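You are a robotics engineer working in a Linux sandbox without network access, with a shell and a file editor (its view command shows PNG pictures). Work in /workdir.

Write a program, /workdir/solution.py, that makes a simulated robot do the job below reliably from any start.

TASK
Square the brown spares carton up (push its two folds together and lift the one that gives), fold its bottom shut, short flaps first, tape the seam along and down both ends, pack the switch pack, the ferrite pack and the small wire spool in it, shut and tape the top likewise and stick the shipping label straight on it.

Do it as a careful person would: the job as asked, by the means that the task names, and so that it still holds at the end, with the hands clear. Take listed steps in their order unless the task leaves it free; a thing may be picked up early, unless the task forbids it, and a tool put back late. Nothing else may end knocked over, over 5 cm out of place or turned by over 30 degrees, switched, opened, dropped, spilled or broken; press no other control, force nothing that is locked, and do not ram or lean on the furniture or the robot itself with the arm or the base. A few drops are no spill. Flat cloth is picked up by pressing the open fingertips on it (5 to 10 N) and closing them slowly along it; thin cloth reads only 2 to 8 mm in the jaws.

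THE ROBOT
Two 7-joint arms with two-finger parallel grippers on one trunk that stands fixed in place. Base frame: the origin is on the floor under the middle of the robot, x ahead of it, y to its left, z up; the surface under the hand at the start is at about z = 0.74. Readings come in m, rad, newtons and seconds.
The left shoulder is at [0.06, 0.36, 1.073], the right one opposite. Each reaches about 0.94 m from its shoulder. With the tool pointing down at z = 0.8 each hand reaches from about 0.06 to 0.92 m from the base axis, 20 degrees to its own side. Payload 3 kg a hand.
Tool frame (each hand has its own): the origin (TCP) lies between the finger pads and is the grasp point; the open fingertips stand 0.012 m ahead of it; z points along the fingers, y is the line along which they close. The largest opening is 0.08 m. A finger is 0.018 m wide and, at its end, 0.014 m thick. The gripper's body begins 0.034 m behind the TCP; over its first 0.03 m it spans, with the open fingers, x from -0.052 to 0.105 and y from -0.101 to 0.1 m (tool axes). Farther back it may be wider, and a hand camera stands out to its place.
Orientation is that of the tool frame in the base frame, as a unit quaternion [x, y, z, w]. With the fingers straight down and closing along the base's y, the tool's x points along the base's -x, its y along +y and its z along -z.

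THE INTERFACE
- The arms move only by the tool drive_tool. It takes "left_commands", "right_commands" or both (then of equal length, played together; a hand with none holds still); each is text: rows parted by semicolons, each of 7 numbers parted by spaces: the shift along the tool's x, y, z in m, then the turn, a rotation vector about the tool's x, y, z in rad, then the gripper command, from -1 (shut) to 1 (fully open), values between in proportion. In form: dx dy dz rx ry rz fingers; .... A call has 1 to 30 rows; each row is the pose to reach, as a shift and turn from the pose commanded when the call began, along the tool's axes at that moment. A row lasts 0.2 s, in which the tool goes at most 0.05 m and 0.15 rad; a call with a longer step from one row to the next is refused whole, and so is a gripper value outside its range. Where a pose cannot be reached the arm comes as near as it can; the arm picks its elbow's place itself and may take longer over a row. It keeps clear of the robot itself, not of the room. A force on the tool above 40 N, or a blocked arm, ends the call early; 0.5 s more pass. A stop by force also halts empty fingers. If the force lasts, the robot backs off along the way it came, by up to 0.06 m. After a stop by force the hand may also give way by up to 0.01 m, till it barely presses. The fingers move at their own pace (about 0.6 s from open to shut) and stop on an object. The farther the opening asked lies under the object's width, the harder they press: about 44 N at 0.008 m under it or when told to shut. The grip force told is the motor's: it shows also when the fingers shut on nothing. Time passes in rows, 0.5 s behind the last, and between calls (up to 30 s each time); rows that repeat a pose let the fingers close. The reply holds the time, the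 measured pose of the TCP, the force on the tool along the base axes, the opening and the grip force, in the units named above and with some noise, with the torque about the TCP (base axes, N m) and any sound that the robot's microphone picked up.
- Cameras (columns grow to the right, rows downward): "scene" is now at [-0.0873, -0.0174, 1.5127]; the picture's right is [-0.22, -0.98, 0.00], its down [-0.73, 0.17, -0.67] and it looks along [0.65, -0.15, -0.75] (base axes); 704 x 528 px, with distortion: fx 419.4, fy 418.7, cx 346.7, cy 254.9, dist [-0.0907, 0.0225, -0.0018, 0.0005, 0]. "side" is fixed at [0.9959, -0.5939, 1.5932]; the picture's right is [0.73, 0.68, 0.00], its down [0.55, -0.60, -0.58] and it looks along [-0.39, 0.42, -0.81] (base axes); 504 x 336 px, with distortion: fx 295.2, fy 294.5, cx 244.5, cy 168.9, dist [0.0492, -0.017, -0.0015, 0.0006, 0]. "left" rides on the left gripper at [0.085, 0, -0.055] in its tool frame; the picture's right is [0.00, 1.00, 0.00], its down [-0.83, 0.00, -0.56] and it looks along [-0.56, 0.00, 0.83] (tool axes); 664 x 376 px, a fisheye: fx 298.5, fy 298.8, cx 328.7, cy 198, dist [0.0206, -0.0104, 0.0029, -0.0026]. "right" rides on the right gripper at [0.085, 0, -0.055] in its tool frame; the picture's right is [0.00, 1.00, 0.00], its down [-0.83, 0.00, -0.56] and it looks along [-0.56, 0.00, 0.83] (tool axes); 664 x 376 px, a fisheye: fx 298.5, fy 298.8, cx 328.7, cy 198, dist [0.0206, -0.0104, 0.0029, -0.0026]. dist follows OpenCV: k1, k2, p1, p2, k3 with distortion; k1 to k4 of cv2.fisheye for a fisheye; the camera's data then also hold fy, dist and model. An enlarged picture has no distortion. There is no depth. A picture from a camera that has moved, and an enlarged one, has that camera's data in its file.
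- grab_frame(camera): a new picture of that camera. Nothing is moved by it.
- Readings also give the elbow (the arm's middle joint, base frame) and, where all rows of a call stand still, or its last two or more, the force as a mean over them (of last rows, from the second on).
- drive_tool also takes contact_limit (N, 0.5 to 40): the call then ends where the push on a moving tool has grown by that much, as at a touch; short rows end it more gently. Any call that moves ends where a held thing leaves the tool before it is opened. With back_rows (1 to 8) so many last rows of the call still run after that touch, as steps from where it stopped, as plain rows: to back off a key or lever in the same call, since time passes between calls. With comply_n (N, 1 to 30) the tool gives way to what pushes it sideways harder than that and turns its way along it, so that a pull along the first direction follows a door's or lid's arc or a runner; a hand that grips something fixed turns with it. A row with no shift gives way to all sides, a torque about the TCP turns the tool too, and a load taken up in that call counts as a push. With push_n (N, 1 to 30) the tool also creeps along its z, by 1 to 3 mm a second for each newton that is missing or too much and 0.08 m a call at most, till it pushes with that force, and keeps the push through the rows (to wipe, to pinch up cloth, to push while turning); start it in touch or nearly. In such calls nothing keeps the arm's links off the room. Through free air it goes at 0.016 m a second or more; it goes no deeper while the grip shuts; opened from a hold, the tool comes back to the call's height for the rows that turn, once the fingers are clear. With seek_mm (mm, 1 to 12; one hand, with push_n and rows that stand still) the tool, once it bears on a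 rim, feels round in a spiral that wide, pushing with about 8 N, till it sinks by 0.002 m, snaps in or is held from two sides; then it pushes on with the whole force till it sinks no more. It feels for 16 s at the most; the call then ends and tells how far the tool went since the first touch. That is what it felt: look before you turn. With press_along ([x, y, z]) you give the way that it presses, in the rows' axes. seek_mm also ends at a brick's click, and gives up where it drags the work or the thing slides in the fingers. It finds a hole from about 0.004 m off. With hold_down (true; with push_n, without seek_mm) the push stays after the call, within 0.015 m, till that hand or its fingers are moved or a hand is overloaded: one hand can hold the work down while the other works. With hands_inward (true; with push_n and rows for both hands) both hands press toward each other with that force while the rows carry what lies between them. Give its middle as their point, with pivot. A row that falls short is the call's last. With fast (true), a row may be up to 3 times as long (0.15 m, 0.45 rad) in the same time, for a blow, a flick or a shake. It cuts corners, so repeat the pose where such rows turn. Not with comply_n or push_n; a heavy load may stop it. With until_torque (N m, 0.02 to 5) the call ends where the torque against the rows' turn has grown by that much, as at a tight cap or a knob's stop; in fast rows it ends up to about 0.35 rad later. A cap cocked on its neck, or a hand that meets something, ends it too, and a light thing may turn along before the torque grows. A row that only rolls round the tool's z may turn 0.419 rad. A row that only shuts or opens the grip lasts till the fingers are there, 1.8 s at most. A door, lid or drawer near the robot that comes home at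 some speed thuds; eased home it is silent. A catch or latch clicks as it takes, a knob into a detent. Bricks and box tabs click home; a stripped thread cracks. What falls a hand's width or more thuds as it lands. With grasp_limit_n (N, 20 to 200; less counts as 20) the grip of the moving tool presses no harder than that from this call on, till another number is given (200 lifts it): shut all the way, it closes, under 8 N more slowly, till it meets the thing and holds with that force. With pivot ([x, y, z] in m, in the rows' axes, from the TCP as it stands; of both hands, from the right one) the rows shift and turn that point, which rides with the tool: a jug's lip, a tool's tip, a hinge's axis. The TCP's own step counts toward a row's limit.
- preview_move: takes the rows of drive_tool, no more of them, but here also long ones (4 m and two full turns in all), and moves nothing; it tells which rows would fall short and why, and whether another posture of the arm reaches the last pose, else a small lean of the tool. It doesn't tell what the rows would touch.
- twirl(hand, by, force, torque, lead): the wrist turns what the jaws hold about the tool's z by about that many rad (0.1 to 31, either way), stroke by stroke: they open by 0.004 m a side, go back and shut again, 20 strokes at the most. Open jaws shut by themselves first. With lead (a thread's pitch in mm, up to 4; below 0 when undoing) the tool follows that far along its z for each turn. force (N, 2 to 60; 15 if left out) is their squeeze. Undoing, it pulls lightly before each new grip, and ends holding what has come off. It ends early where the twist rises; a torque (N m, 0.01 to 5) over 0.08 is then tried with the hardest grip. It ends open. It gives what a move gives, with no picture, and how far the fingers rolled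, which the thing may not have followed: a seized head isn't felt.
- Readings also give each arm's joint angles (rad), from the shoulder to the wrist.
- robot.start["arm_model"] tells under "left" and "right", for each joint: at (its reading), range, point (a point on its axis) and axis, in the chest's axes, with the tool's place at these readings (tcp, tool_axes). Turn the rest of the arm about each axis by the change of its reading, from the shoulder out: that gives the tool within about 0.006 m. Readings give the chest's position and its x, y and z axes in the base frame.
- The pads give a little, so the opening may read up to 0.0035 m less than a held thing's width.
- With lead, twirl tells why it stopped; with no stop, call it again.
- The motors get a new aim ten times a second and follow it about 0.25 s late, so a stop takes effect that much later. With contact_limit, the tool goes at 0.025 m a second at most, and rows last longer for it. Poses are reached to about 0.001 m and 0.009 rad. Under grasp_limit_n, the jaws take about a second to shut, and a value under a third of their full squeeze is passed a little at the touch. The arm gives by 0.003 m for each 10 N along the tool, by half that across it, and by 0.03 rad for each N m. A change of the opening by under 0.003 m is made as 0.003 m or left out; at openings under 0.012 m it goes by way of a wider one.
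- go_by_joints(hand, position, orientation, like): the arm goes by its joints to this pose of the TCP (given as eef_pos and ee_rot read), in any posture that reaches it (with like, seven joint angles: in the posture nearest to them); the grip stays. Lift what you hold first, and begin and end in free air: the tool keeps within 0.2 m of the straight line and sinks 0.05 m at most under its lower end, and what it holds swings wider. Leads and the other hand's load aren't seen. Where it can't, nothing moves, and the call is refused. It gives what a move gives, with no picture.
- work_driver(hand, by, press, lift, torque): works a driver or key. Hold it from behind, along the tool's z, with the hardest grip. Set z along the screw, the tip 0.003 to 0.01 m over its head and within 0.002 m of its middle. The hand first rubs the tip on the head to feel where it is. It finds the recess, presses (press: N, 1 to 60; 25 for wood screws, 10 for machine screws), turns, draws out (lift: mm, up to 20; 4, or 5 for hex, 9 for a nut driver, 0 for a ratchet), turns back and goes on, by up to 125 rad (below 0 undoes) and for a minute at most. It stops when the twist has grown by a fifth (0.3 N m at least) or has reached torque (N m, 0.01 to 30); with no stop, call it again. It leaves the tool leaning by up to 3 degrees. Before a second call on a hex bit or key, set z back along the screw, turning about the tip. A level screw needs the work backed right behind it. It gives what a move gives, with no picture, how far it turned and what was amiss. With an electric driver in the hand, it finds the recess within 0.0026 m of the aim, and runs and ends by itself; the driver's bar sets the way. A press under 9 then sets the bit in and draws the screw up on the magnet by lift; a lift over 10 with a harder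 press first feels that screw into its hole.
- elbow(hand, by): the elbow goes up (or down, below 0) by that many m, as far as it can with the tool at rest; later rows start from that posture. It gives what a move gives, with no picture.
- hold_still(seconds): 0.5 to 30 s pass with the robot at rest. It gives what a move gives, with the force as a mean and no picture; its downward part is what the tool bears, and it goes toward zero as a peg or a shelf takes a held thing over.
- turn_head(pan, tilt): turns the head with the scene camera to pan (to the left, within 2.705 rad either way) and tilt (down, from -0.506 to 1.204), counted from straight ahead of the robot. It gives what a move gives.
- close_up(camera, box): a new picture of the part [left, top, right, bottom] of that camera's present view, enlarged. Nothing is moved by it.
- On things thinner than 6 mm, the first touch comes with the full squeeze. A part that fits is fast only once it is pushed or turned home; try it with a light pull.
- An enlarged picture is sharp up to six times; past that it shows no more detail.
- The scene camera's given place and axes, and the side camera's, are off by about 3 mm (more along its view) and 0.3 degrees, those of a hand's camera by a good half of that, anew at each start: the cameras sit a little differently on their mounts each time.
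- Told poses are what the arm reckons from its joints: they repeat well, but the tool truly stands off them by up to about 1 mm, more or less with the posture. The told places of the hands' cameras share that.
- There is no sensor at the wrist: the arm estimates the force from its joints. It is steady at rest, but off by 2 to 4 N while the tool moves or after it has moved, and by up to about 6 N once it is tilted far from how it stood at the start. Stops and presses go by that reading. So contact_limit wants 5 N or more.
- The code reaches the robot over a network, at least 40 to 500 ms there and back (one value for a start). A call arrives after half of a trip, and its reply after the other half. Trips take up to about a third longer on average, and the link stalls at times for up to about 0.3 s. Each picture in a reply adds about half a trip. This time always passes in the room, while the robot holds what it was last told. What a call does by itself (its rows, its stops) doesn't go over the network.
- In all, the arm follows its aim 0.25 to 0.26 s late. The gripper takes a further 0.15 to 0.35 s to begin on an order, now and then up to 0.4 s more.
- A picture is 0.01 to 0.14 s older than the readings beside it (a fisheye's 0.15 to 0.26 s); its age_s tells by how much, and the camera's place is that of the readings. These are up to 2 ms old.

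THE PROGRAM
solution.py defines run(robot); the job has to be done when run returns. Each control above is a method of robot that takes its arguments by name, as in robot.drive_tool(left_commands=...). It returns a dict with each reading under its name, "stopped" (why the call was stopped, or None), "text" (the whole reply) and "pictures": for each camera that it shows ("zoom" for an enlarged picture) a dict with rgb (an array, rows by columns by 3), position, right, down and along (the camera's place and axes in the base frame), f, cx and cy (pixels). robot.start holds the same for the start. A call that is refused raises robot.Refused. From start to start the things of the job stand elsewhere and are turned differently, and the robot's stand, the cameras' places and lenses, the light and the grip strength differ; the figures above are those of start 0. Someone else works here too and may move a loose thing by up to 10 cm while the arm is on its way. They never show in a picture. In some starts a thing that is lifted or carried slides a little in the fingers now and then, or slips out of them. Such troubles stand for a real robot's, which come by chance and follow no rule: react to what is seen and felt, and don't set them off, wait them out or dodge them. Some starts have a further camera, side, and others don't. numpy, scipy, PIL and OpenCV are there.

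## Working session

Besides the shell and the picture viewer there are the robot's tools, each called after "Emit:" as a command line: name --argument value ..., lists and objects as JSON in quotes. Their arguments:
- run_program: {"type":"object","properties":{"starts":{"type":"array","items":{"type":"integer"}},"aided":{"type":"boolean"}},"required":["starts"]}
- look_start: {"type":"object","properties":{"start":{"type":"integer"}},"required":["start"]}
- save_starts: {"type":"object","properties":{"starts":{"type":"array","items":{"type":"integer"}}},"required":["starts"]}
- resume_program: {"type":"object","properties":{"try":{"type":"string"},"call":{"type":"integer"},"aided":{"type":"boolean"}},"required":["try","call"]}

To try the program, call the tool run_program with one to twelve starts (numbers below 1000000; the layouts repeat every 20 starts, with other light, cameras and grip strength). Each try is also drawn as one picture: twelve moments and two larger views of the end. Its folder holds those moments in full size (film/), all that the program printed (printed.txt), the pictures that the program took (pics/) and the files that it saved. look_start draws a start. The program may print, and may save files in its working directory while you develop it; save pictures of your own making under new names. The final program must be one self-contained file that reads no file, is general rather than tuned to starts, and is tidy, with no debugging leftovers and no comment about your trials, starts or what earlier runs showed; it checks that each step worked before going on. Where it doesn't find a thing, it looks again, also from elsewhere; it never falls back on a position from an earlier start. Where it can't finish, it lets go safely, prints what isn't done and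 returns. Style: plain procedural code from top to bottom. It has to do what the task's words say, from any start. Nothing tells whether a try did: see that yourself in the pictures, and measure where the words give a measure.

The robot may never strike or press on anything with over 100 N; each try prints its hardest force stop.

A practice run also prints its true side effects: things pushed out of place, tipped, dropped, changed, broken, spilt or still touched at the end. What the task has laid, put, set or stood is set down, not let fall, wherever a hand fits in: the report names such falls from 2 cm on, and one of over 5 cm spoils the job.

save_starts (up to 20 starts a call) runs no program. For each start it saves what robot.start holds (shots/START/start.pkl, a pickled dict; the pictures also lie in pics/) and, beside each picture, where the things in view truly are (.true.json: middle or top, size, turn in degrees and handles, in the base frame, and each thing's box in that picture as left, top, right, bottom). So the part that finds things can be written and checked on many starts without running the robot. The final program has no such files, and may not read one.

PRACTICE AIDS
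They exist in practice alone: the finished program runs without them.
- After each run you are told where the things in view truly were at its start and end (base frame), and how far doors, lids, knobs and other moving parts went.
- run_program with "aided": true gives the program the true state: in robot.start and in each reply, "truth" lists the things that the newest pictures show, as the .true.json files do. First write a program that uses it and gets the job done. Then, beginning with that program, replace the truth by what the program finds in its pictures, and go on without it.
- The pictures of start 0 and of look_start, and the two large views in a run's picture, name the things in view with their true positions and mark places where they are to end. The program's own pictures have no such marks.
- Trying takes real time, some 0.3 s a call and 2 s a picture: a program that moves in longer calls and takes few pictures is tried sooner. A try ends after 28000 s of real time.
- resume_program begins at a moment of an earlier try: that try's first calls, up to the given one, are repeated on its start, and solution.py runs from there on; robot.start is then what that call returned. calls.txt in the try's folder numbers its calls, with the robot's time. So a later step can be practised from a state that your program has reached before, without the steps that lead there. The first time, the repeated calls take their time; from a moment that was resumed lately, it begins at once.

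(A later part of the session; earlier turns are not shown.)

View /workdir/pics/ov0.png

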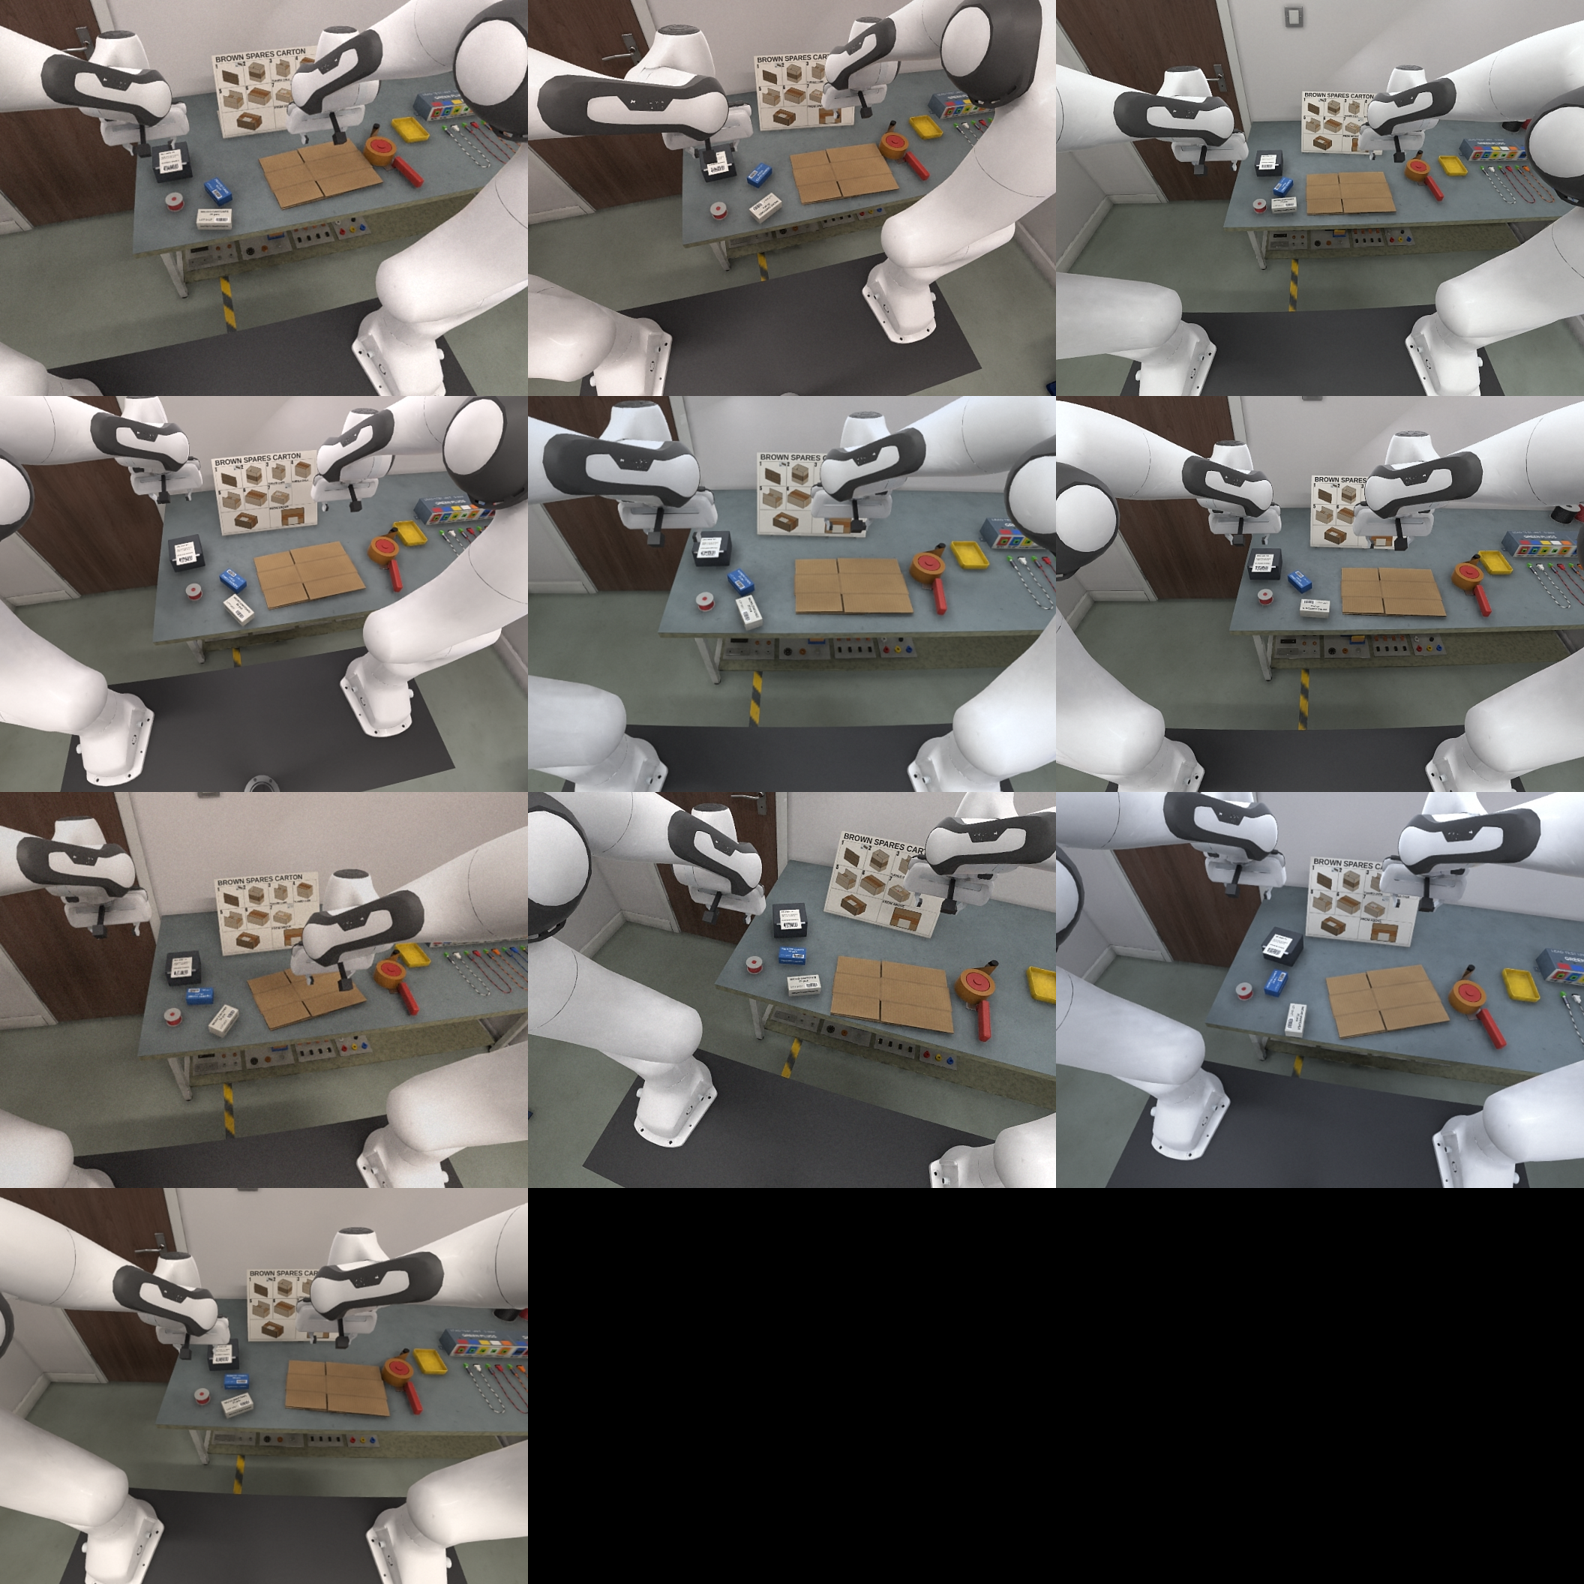

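```bash
mkdir -p /workdir/dev; cd /workdir; cat > dev/lib0.py <<'EOF'
import numpy as np, cv2, time, os
from scipy.spatial.transform import Rotation as Rot, Slerp
np.set_printoptions(precision=4, suppress=True, linewidth=160)
S = {}
DOWN = np.array([[-1.,0,0],[0,1,0],[0,0,-1]])
def V(*a): return np.array(a, float)
def unit(v): v=np.asarray(v,float); return v/np.linalg.norm(v)
def rot(axis, deg): return Rot.from_rotvec(unit(axis)*np.radians(deg)).as_matrix()
X,Y,Z = np.eye(3)
def begin(robot):
    S['robot']=robot; S['r']=robot.start; S['cmd']={}; S['grip']={}
    for h in ('left','right'):
        S['cmd'][h]=pose(h)
        w=robot.start[h+'_width']
        S['grip'][h]= -1 if robot.start[h+'_grip_force']>10 else w/0.04-1
def pose(h):
    r=S['r']; return np.array(r[h+'_eef_pos']), Rot.from_quat(r[h+'_ee_rot']).as_matrix()
def force(h): return np.array(S['r'][h+'_ft_force'])
def call(name, **k):
    r=getattr(S['robot'],name)(**k)
    if 'left_eef_pos' in r: S['r']=r
    return r
def line(a, b, step=0.04, ang=0.13, n=None):
    (p0,R0),(p1,R1)=a,b
    rv=Rot.from_matrix(R0.T@R1).as_rotvec()
    if n is None: n=max(1,int(np.ceil(max(np.linalg.norm(p1-p0)/step,np.linalg.norm(rv)/ang))))
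    return [(p0+(p1-p0)*i/n, R0@Rot.from_rotvec(rv*i/n).as_matrix()) for i in range(1,n+1)]
def play(paths, grips=None, **k):
    grips=grips or {}
    n=max(len(p) for p in paths.values())
    for i in range(0,n,30):
        args={}
        for h,p in paths.items():
            p=p+[p[-1]]*(n-len(p))
            p0,R0=S['cmd'][h]
            g=grips.get(h,S['grip'][h]); S['grip'][h]=g
            args[h+'_commands']=';'.join(' '.join('%.5f'%v for v in [*(R0.T@(q-p0)),*Rot.from_matrix(R0.T@R).as_rotvec(),g]) for q,R in p[i:i+30])
            S['cmd'][h]=p[i:i+30][-1]
        r=call('drive_tool',**args,**k)
        if r['stopped']:
            print('STOP',r['stopped'])
            for h in paths: S['cmd'][h]=pose(h)
            return r
    return r
def move(h,p,R=None,grip=None,step=0.04,**k):
    R=S['cmd'][h][1] if R is None else R
    return play({h:line(S['cmd'][h],(np.array(p,float),R),step)},{} if grip is None else {h:grip},**k)
def save(name,pic):
    cv2.imwrite(name+'.png',pic['rgb'][:,:,::-1])
def truth(r=None):
    r=r or S['r']
    return {t['name']:t for t in r.get('truth',[])}
EOF
cat > dev/e1.py <<'EOF'
def run(robot):
    begin(robot)
    print(os.getcwd(), os.listdir('.'), os.path.exists('/workdir/dev'))
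    print(robot.start.keys())
    r=move('right',[0.45,-0.55,1.05])
    print(r['text']); print(r.keys(), r['pictures'].keys())
    move('left',[0.45,0.35,1.05])
    r=call('grab_frame',camera='scene'); print(r.keys(), r['text'])
    r=call('close_up',camera='scene',box=[275,50,455,190]); print(r['text'])
    r=call('close_up',camera='scene',box=[470,150,590,260])
    r=call('close_up',camera='scene',box=[190,180,270,250])
    # board with hand camera
    move('right',[0.62,-0.30,1.0],rot(Y,-25)@DOWN)
    call('grab_frame',camera='right')
    call('close_up',camera='right',box=[180,130,480,330])
    move('right',[0.60,-0.64,0.90],DOWN)
    call('grab_frame',camera='right')
    call('close_up',camera='right',box=[200,100,460,330])
    move('left',[0.66,0.10,0.92],DOWN)
    call('grab_frame',camera='left')
EOF
cat dev/lib0.py dev/e1.py > solution.py
```

```text
(no output)
```

Emit:
run_program --starts '[0]' --aided true

```text
start 0: the program ran to its end; ended at 13 s after 14 calls; force stops 0; side effects: none; picture: runs/002_start0/film.png
truly, at the start (base frame, m): brown spares carton middle [0.625, -0.314, 0.742], turned -85.0 degrees; switch pack middle [0.493, -0.01, 0.757], turned -102.0 degrees; brown spares carton inside top [0.585, -0.317, 0.818], turned -85.0 degrees; ferrite pack middle [0.602, -0.035, 0.756], turned -157.0 degrees; small wire spool middle [0.588, 0.104, 0.756], turned 76.0 degrees; shipping label middle [0.716, 0.101, 0.815], turned -89.0 degrees; brown spares carton left bottom flap middle [0.542, -0.285, 0.748], turned to 0.0 degrees (shut 90.0, open 0.0); brown spares carton front bottom flap middle [0.541, -0.321, 0.742], turned to 0.0 degrees (shut 90.0, open 0.0); brown spares carton left wall middle [0.622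, -0.279, 0.748], turned to 2.0 degrees (shut 90.0, open 0.0); brown spares carton back bottom flap middle [0.554, -0.47, 0.751], turned to 0.0 degrees (shut 90.0, open 0.0); brown spares carton back wall middle [0.637, -0.463, 0.751], turned to 178.0 degrees (shut 90.0, open 0.0); label feeder middle [0.749, 0.102, 0.777], turned -89.0 degrees; brown spares carton left top flap middle [0.701, -0.272, 0.748], turned to 0.0 degrees (shut 90.0, open 0.0); brown spares carton front top flap middle [0.708, -0.307, 0.742], turned to 0.0 degrees (shut 90.0, open 0.0); brown spares carton back top flap middle [0.721, -0.456, 0.751], turned to 0.0 degrees (shut 90.0, open 0.0); red tape gun middle [0.62, -0.642, 0.769], turned 10.0 degrees
truly, at the end (base frame, m): brown spares carton middle [0.625, -0.314, 0.742], turned -85.0 degrees; switch pack middle [0.493, -0.01, 0.757], turned -102.0 degrees; brown spares carton inside top [0.585, -0.317, 0.818], turned -85.0 degrees; ferrite pack middle [0.602, -0.035, 0.756], turned -157.0 degrees; small wire spool middle [0.588, 0.104, 0.756], turned 76.0 degrees; shipping label middle [0.716, 0.101, 0.815], turned -89.0 degrees; red tape gun middle [0.62, -0.642, 0.769], turned 10.0 degrees; label feeder middle [0.749, 0.102, 0.777], turned -89.0 degrees; brown spares carton right bottom flap middle [0.56, -0.505, 0.744], turned to -0.0 degrees (shut 90.0, open 0.0); brown spares carton right wall middle [0.64, -0.498, 0.744], turned to 2.0 degrees (shut 90.0, open 0.0); brown spares carton back bottom flap middle [0.554, -0.47, 0.751], turned to 0.0 degrees (shut 90.0, open 0.0); brown spares carton back wall middle [0.637, -0.463, 0.751], turned to 178.0 degrees (shut 90.0, open 0.0); brown spares carton right top flap middle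 [0.72, -0.491, 0.744], turned to -0.0 degrees (shut 90.0, open 0.0); brown spares carton back top flap middle [0.721, -0.456, 0.751], turned to 0.0 degrees (shut 90.0, open 0.0); yellow tray middle [0.765, -0.825, 0.752], turned -90.0 degrees; brown spares carton front bottom flap middle [0.541, -0.321, 0.742], turned to 0.0 degrees (shut 90.0, open 0.0)
truly, parts that move: brown spares carton left bottom flap turns from 90 (shut) to 0 (open) degrees: 0 at the start, 0 to 0 on the way, 0 at the end; brown spares carton front bottom flap turns from 90 (shut) to 0 (open) degrees: 0 at the start, 0 to 0 on the way, 0 at the end; brown spares carton left wall turns from 90 (shut) to 0 (open) degrees: 2 at the start, 2 to 2 on the way, 2 at the end; brown spares carton back bottom flap turns from 90 (shut) to 0 (open) degrees: 0 at the start, 0 to 0 on the way, 0 at the end; brown spares carton back wall turns from 90 (shut) to 0 (open) degrees: 178 at the start, 178 to 178 on the way, 178 at the end; brown spares carton left top flap turns from 90 (shut) to 0 (open) degrees: 0 at the start, 0 to 0 on the way, 0 at the end; brown spares carton front top flap turns from 90 (shut) to 0 (open) degrees: 0 at the start, 0 to 0 on the way, 0 at the end; brown spares carton back top flap turns from 90 (shut) to 0 (open) degrees: 0 at the start, 0 to 0 on the way, 0 at the end
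/workdir/runs/002_start0 ['.link', 'solution.py', 'printed.txt', 'pics'] True
dict_keys(['stopped', 'text', 'clock', 'left_eef_pos', 'left_ee_rot', 'left_ft_force', 'left_wrist_torque', 'left_width', 'left_grip_force', 'left_joint angles', 'left_elbow', 'right_eef_pos', 'right_ee_rot', 'right_ft_force', 'right_wrist_torque', 'right_width', 'right_grip_force', 'right_joint angles', 'right_elbow', 'chest position', 'chest axes', 'head pan, tilt', 'truth', 'pictures', 'arm_model'])
clock: 2.0
left_eef_pos: [0.5714, 0.1142, 0.9961]
left_ee_rot: [-0.004, 1.0, -0.002, 0.0]
left_ft_force: [3.3, -1.0, -1.1]
left_wrist_torque: [0.22, 0.34, -0.38]
left_width: 0.08
left_grip_force: 0.0
left_joint angles: [0.354, 0.141, 0.096, 2.094, -0.014, 0.906, 0.466]
left_elbow: [0.1751, 0.3089, 1.3742]
right_eef_pos: [0.4498, -0.5504, 1.0502]
right_ee_rot: [0.0, 1.0, 0.002, 0.001]
right_ft_force: [-0.1, 0.9, 0.5]
right_wrist_torque: [-0.14, 0.06, -0.16]
right_width: 0.08
right_grip_force: 0.1
right_joint angles: [-0.209, -0.328, -0.236, 2.47, -0.086, 0.993, -0.387]
right_elbow: [0.031, -0.3729, 1.3979]
right joints allow a turn about the tool's z of: [2.618, -4.014]
chest position: [0.0001, 0.0, 1.073]
chest axes: [[1.0, -0.0001, -0.0001], [0.0001, 1.0, 0.0], [0.0001, 0.0, 1.0]]
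head pan, tilt: [-0.223, 0.841]
dict_keys(['stopped', 'text', 'clock', 'left_eef_pos', 'left_ee_rot', 'left_ft_force', 'left_wrist_torque', 'left_width', 'left_grip_force', 'left_joint angles', 'left_elbow', 'right_eef_pos', 'right_ee_rot', 'right_ft_force', 'right_wrist_torque', 'right_width', 'right_grip_force', 'right_joint angles', 'right_elbow', "right joints allow a turn about the tool's z of", 'chest position', 'chest axes', 'head pan, tilt', 'truth', 'pictures']) dict_keys([])
dict_keys(['stopped', 'text', 'taken', 'truth', 'pictures']) taken
3.62 times; it has an f, cx and cy of its own
```

```bash
cd /workdir/runs/002_start0; ls -R . | head -70; cat calls.txt
```

```text
.:
calls.txt
film
film.png
pics
printed.txt
solution.py

./film:
00_0s.png
01_0s.png
02_4s.png
03_4s.png
04_4s.png
05_4s.png
06_9s.png
07_9s.png
08_9s.png
09_9s.png
10_13s.png
11_13s.png

./pics:
000_left.json
000_left.png
000_right.json
000_right.png
000_scene.json
000_scene.png
000_side.json
000_side.png
003_scene.json
003_scene.png
004_zoom.json
004_zoom.png
005_zoom.json
005_zoom.png
006_zoom.json
006_zoom.png
008_right.json
008_right.png
009_zoom.json
009_zoom.png
012_right.json
012_right.png
013_zoom.json
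013_zoom.png
015_left.json
015_left.png
1 2.0 s drive_tool
2 4.0 s drive_tool
3 4.0 s grab_frame
4 4.1 s close_up
5 4.2 s close_up
6 4.3 s close_up
7 6.6 s drive_tool
8 6.7 s grab_frame
9 6.7 s close_up
10 9.1 s drive_tool
11 9.2 s grab_frame
12 9.3 s close_up
13 12.4 s drive_tool
14 12.5 s grab_frame
```

View /workdir/runs/002_start0/pics/004_zoom.png

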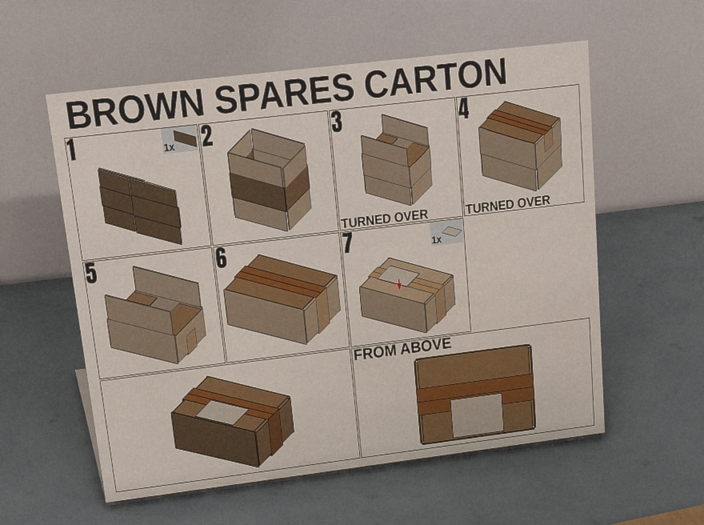

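View /workdir/runs/002_start0/pics/009_zoom.png

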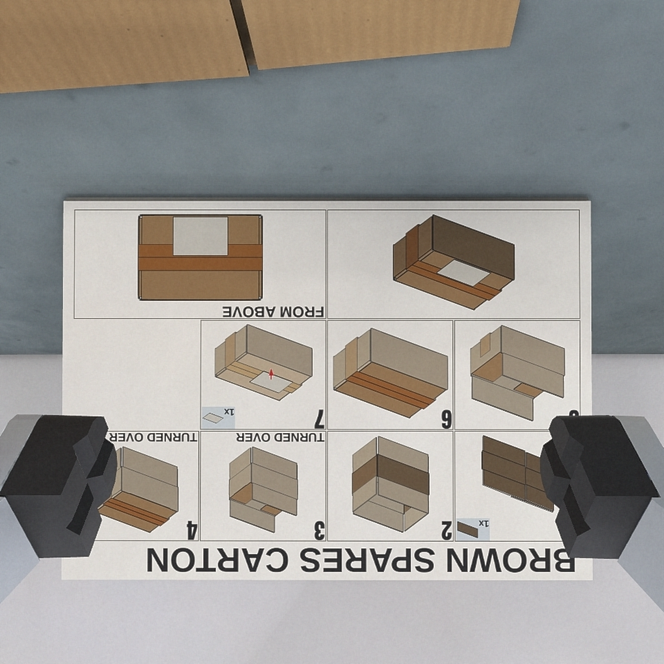

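View /workdir/runs/002_start0/pics/012_right.png

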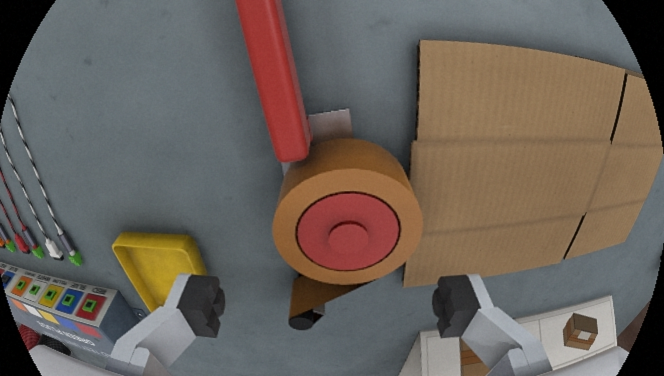

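View /workdir/runs/002_start0/pics/015_left.png

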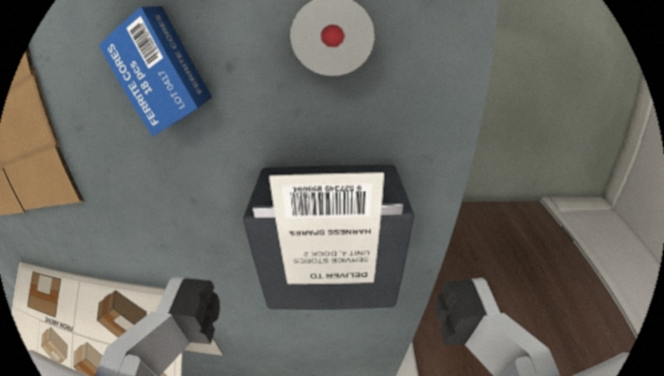

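View /workdir/runs/002_start0/film.png

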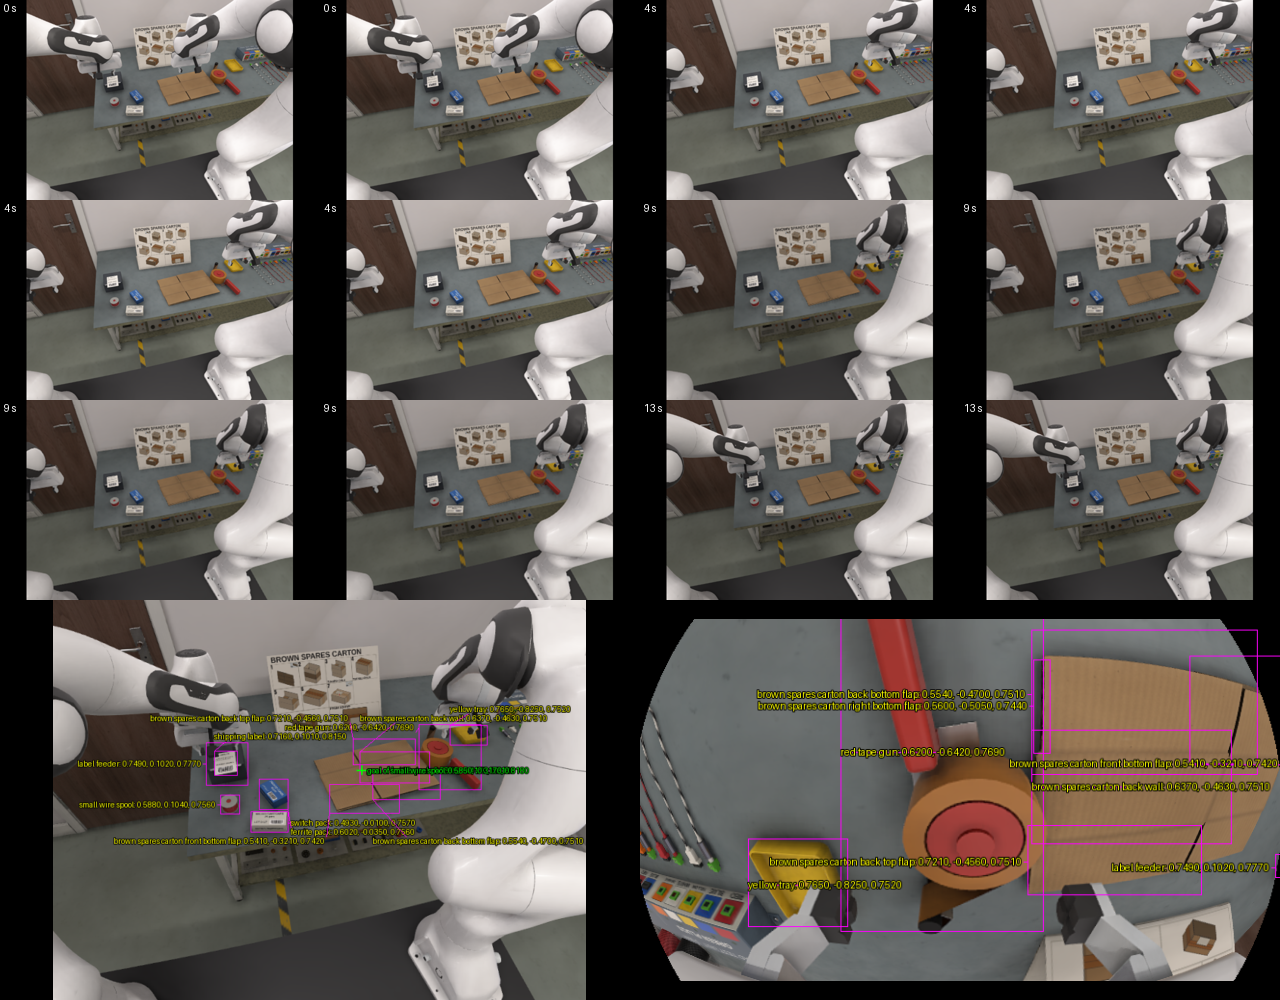

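```bash
cd /workdir; cat >> dev/lib0.py <<'EOF'
def proj(pic,P):
    P=np.atleast_2d(P)-pic['position']
    c=np.stack([P@pic['right'],P@pic['down'],P@pic['along']],-1)
    fx=pic['f']; fy=pic.get('fy',fx); d=pic.get('dist')
    if pic.get('model')=='fisheye':
        r=np.hypot(c[...,0],c[...,1])+1e-12; t=np.arctan2(r,c[...,2])
        td=t*(1+d[0]*t**2+d[1]*t**4+d[2]*t**6+d[3]*t**8)
        x,y=c[...,0]/r*td,c[...,1]/r*td
    else:
        x,y=c[...,0]/c[...,2],c[...,1]/c[...,2]
        if d is not None:
            r2=x*x+y*y; k=1+d[0]*r2+d[1]*r2**2+d[4]*r2**3
            x,y=x*k+2*d[2]*x*y+d[3]*(r2+2*x*x), y*k+d[2]*(r2+2*y*y)+2*d[3]*x*y
    return np.stack([pic['cx']+fx*x,pic['cy']+fy*y],-1)
def campose(eye,target,up=Z):
    # tool pose which puts the hand camera at eye looking at target
    a=unit(np.array(target)-eye); r=unit(np.cross(up,a)); d=np.cross(a,r)
    C=np.stack([r,d,a],1); Ct=np.array([[0,1,0],[-0.8267,0,-0.5627],[-0.5627,0,0.8267]]).T
    R=C@Ct.T
    return np.array(eye)-R@V(0.085,0,-0.055),R
def zoom(cam,P,half):
    pic=call('grab_frame',camera=cam)['pictures'][cam]
    u,v=proj(pic,P)[0]
    H,W=pic['rgb'].shape[:2]
    return call('close_up',camera=cam,box=[int(max(0,u-half)),int(max(0,v-half)),int(min(W,u+half)),int(min(H,v+half))])['pictures']['zoom']
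EOF
cat > dev/e1.py <<'EOF'
def run(robot):
    begin(robot)
    move('left',[0.45,0.35,1.05])
    move('right',[0.70,-0.30,0.95],rot(Y,-25)@DOWN)
    call('close_up',camera='right',box=[180,160,480,376])
    g=V(0.62,-0.642,0.77)
    move('right',[0.60,-0.50,1.0],DOWN)
    for eye,up in [(g+V(0,0,0.33),X),(g+V(0.12,0,0.30),X),(g+V(0.0,0.2,0.2),Z),(g+V(-0.2,0.05,0.2),Z)]:
        p,R=campose(eye,g,up if up is X else -Z)
        if up is not X: p,R=campose(eye,g,Z)
        print(p,R)
        move('right',p,R)
        print(pose('right'))
        zoom('right',g,150)
    move('right',[0.60,-0.64,1.0],DOWN)
    p,R=campose(g+V(0.1,-0.2,0.2),g+V(0.1,0,0),Z)
    move('right',p,R)
    zoom('right',g+V(0.1,0,0),100)
EOF
cat dev/lib0.py dev/e1.py > solution.py
```

```text
(no output)
```

Emit:
run_program --starts '[0]' --aided true

```text
start 0: the program ran to its end; ended at 20 s after 20 calls; force stops 0; side effects: none; picture: runs/003_start0/film.png
truly, at the start (base frame, m): brown spares carton middle [0.625, -0.314, 0.742], turned -85.0 degrees; switch pack middle [0.493, -0.01, 0.757], turned -102.0 degrees; brown spares carton inside top [0.585, -0.317, 0.818], turned -85.0 degrees; ferrite pack middle [0.602, -0.035, 0.756], turned -157.0 degrees; small wire spool middle [0.588, 0.104, 0.756], turned 76.0 degrees; shipping label middle [0.716, 0.101, 0.815], turned -89.0 degrees; brown spares carton left bottom flap middle [0.542, -0.285, 0.748], turned to 0.0 degrees (shut 90.0, open 0.0); brown spares carton front bottom flap middle [0.541, -0.321, 0.742], turned to 0.0 degrees (shut 90.0, open 0.0); brown spares carton left wall middle [0.622, -0.279, 0.748], turned to 2.0 degrees (shut 90.0, open 0.0); brown spares carton back bottom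 flap middle [0.554, -0.47, 0.751], turned to 0.0 degrees (shut 90.0, open 0.0); brown spares carton back wall middle [0.637, -0.463, 0.751], turned to 178.0 degrees (shut 90.0, open 0.0); label feeder middle [0.749, 0.102, 0.777], turned -89.0 degrees; brown spares carton left top flap middle [0.701, -0.272, 0.748], turned to 0.0 degrees (shut 90.0, open 0.0); brown spares carton front top flap middle [0.708, -0.307, 0.742], turned to 0.0 degrees (shut 90.0, open 0.0); brown spares carton back top flap middle [0.721, -0.456, 0.751], turned to 0.0 degrees (shut 90.0, open 0.0); red tape gun middle [0.62, -0.642, 0.769], turned 10.0 degrees
truly, at the end (base frame, m): brown spares carton middle [0.625, -0.314, 0.742], turned -85.0 degrees; switch pack middle [0.493, -0.01, 0.757], turned -102.0 degrees; brown spares carton inside top [0.585, -0.317, 0.818], turned -85.0 degrees; ferrite pack middle [0.602, -0.035, 0.756], turned -157.0 degrees; small wire spool middle [0.588, 0.104, 0.756], turned 76.0 degrees; shipping label middle [0.716, 0.101, 0.815], turned -89.0 degrees; red tape gun middle [0.62, -0.642, 0.769], turned 10.0 degrees; yellow tray middle [0.765, -0.825, 0.752], turned -90.0 degrees; white lead plug middle [0.732, -0.985, 0.747], turned -90.0 degrees; brown spares carton right bottom flap middle [0.56, -0.505, 0.744], turned to -0.0 degrees (shut 90.0, open 0.0); brown spares carton right top flap middle [0.72, -0.491, 0.744], turned to -0.0 degrees (shut 90.0, open 0.0); white test lead middle [0.61, -1.011, 0.743]; brown spares carton back wall middle [0.637, -0.463, 0.751], turned to 178.0 degrees (shut 90.0, open 0.0); brown spares carton back bottom flap middle [0.554, -0.47, 0.751], turned to 0.0 degrees (shut 90.0, open 0.0); brown spares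 carton back top flap middle [0.721, -0.456, 0.751], turned to 0.0 degrees (shut 90.0, open 0.0); white lead switch middle [0.743, -1.035, 0.745], turned -90.0 degrees
truly, parts that move: brown spares carton left bottom flap turns from 90 (shut) to 0 (open) degrees: 0 at the start, 0 to 0 on the way, 0 at the end; brown spares carton front bottom flap turns from 90 (shut) to 0 (open) degrees: 0 at the start, 0 to 0 on the way, 0 at the end; brown spares carton left wall turns from 90 (shut) to 0 (open) degrees: 2 at the start, 2 to 2 on the way, 2 at the end; brown spares carton back bottom flap turns from 90 (shut) to 0 (open) degrees: 0 at the start, 0 to 0 on the way, 0 at the end; brown spares carton back wall turns from 90 (shut) to 0 (open) degrees: 178 at the start, 178 to 178 on the way, 178 at the end; brown spares carton left top flap turns from 90 (shut) to 0 (open) degrees: 0 at the start, 0 to 0 on the way, 0 at the end; brown spares carton front top flap turns from 90 (shut) to 0 (open) degrees: 0 at the start, 0 to 0 on the way, 0 at the end; brown spares carton back top flap turns from 90 (shut) to 0 (open) degrees: 0 at the start, 0 to 0 on the way, 0 at the end
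[ 0.6593 -0.642   1.0067] [[-0.8267  0.     -0.5627]
 [ 0.      1.      0.    ]
 [ 0.5627  0.     -0.8267]]
(array([ 0.6589, -0.6415,  1.0071]), array([[-0.8261, -0.0013, -0.5635],
       [-0.0025,  1.    ,  0.0013],
       [ 0.5635,  0.0025, -0.8261]]))
[ 0.7419 -0.642   0.9688] [[-0.5586  0.     -0.8295]
 [ 0.      1.      0.    ]
 [ 0.8295  0.     -0.5586]]
(array([ 0.6632, -0.6417,  1.0043]), array([[-0.8153, -0.0012, -0.5791],
       [ 0.0012,  1.    , -0.0038],
       [ 0.5791, -0.0038, -0.8153]]))
[ 0.62   -0.5358  0.9318] [[ 0.      1.      0.    ]
 [ 0.9825  0.     -0.1867]
 [-0.1867  0.     -0.9825]]
(array([ 0.5623, -0.5358,  0.9268]), array([[ 0.068 ,  0.9364,  0.3444],
       [ 0.9817, -0.0012, -0.1905],
       [-0.178 ,  0.351 , -0.9193]]))
[ 0.5115 -0.6149  0.9333] [[-0.9503  0.2425  0.1955]
 [ 0.2376  0.9701 -0.0489]
 [-0.2015  0.     -0.9795]]
(array([ 0.4607, -0.614 ,  0.8907]), array([[-0.8176,  0.2239,  0.5304],
       [ 0.2338,  0.971 , -0.0494],
       [-0.5261,  0.0837, -0.8463]]))
```

```bash
cd /workdir/runs/003_start0; ls pics/*zoom.png; python3 -c "
from PIL import Image
import glob
fs=sorted(glob.glob('pics/*zoom.png'))
im=Image.new('RGB',(664*3,664*2))
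for j,f in enumerate(fs): im.paste(Image.open(f),((j%3)*664,(j//3)*664))
im.save('/workdir/pics/a.png')
"
```

```text
pics/003_zoom.png
pics/008_zoom.png
pics/011_zoom.png
pics/015_zoom.png
pics/018_zoom.png
pics/023_zoom.png
```

View /workdir/pics/a.png

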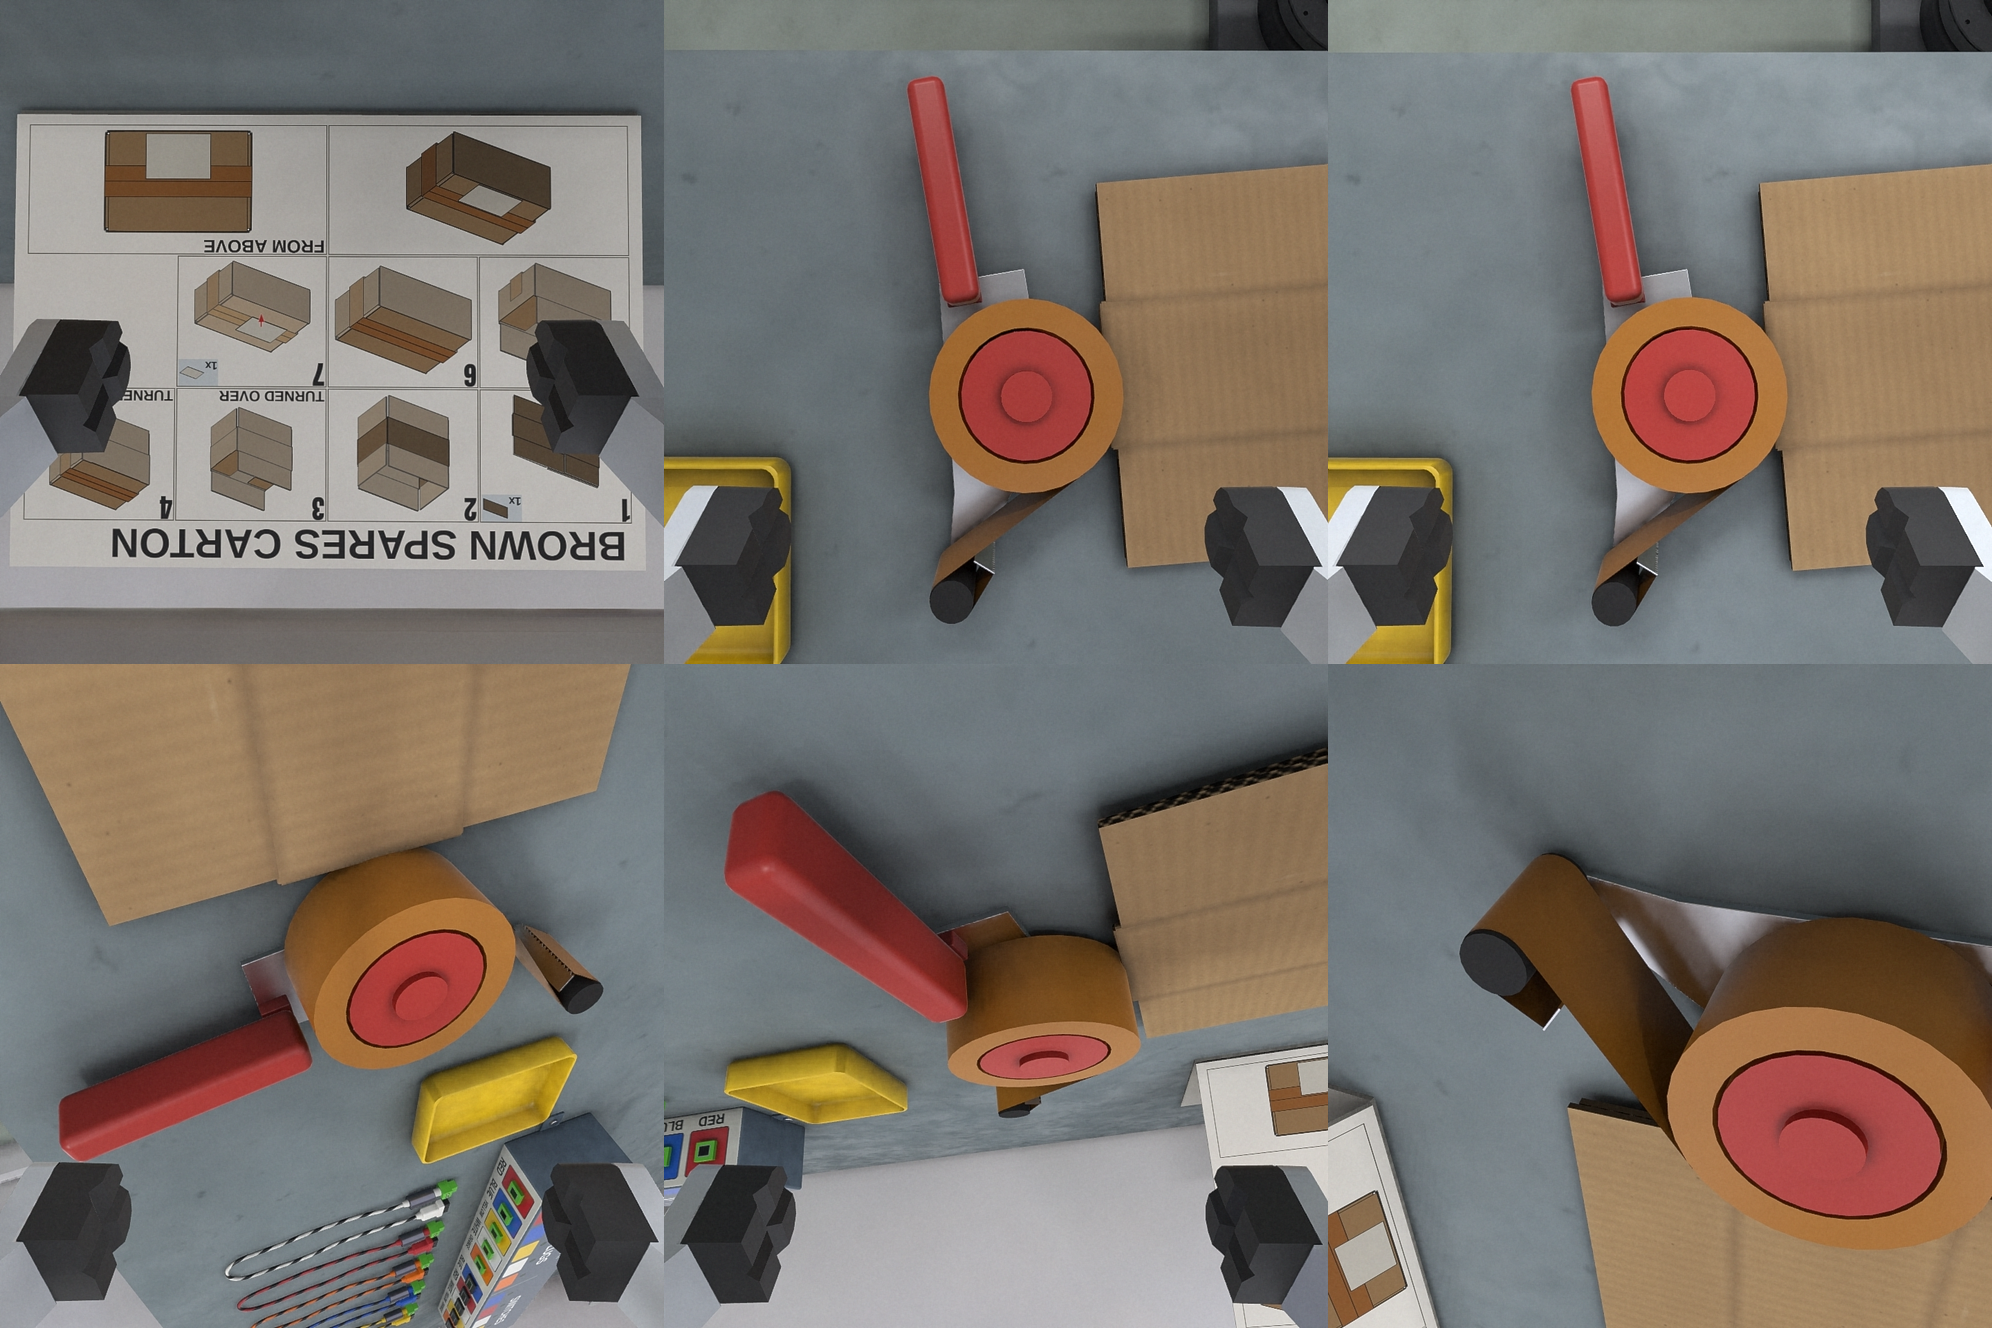

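```bash
cd /workdir
python3 - <<'EOF'
import re
s=open('/workdir/dev/lib0.py').read()
s=s.replace("""        if r['stopped']:
            print('STOP',r['stopped'])""","""        extra=[l for l in r['text'].split('\\n') if not l.startswith(('clock','left_','right_','chest','head','left joints','right joints'))]
        if extra: print('   >>',extra)
        if r['stopped']:
            print('STOP',r['stopped'])""")
s+='''
def tool(zdir, ydir):
    z=unit(zdir); y=unit(np.array(ydir)-z*np.dot(ydir,z)); return np.stack([np.cross(y,z),y,z],1)
def both(pl,Rl,pr,Rr,gl=None,gr=None,step=0.04,**k):
    a=line(S['cmd']['left'],(np.array(pl,float),Rl),step); b=line(S['cmd']['right'],(np.array(pr,float),Rr),step)
    n=max(len(a),len(b))
    g={}
    if gl is not None: g['left']=gl
    if gr is not None: g['right']=gr
    return play({'left':line(S['cmd']['left'],a[-1],n=n),'right':line(S['cmd']['right'],b[-1],n=n)},g,**k)
def show(tag=''):
    r=S['r']
    print(tag,'t=%.1f'%r['clock'],'L',r['left_eef_pos'],r['left_ft_force'],r['left_width'],'R',r['right_eef_pos'],r['right_ft_force'],r['right_width'])
def angles(r=None):
    T=truth(r)
    return {n[20:].replace(' flap','').replace('bottom','b').replace('top','t'):t['now'] for n,t in T.items() if 'now' in t and 'carton' in n}
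def look(cam='scene',tag=''):
    r=call('grab_frame',camera=cam); T=truth(r); c=T.get('brown spares carton')
    print('  look',tag,c and (c['centre'],c['yaw'],c['tilt']),angles(r)); return r
'''
open('/workdir/dev/lib0.py','w').write(s)
EOF
cat > dev/e2.py <<'EOF'
def run(robot):
    t0=time.time()
    begin(robot)
    T=truth(robot.start); c=T['brown spares carton']
    yaw=c['yaw']+90; B=rot(Z,yaw); o=V(*c['centre'][:2],0.74)
    W=lambda *p:o+B@V(*p)
    RL=B@tool([0,-0.5,-0.866],[-1,0,0]); RR=B@tool([0,0.2,-0.98],[1,0,0])
    print(RL,RR)
    both(W(0,0.135,0.12),RL,W(0,-0.285,0.12),RR,-1,-1); show()
    both(W(0,0.135,0.03),RL,W(0,-0.285,0.03),RR); show()
    move('left',W(0,0.135,0.0),contact_limit=6); show()
    move('right',W(0,-0.285,0.0),contact_limit=6); show()
    zl=pose('left')[0][2]-0.74+0.003; zr=pose('right')[0][2]-0.74+0.003
    both(W(0,0.135,zl),RL,W(0,-0.285,zr),RR); show()
    move('left',W(0,0.124,zl),step=0.005); show(); look()
    move('right',W(0,-0.25,zr),contact_limit=8); show(); look()
    p=B.T@(pose('right')[0]-o); print(p)
    L=0.15
    for th in [4,8,14,20,30,40,50]:
        t=np.radians(th)
        move('right',W(0,p[1]+L*(1-np.cos(t))+0.002,zr+L*np.sin(t)*0.8),step=0.005); show(th); look()
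    print(time.time()-t0)
EOF
cat dev/lib0.py dev/e2.py > solution.py
```

```text
(no output)
```

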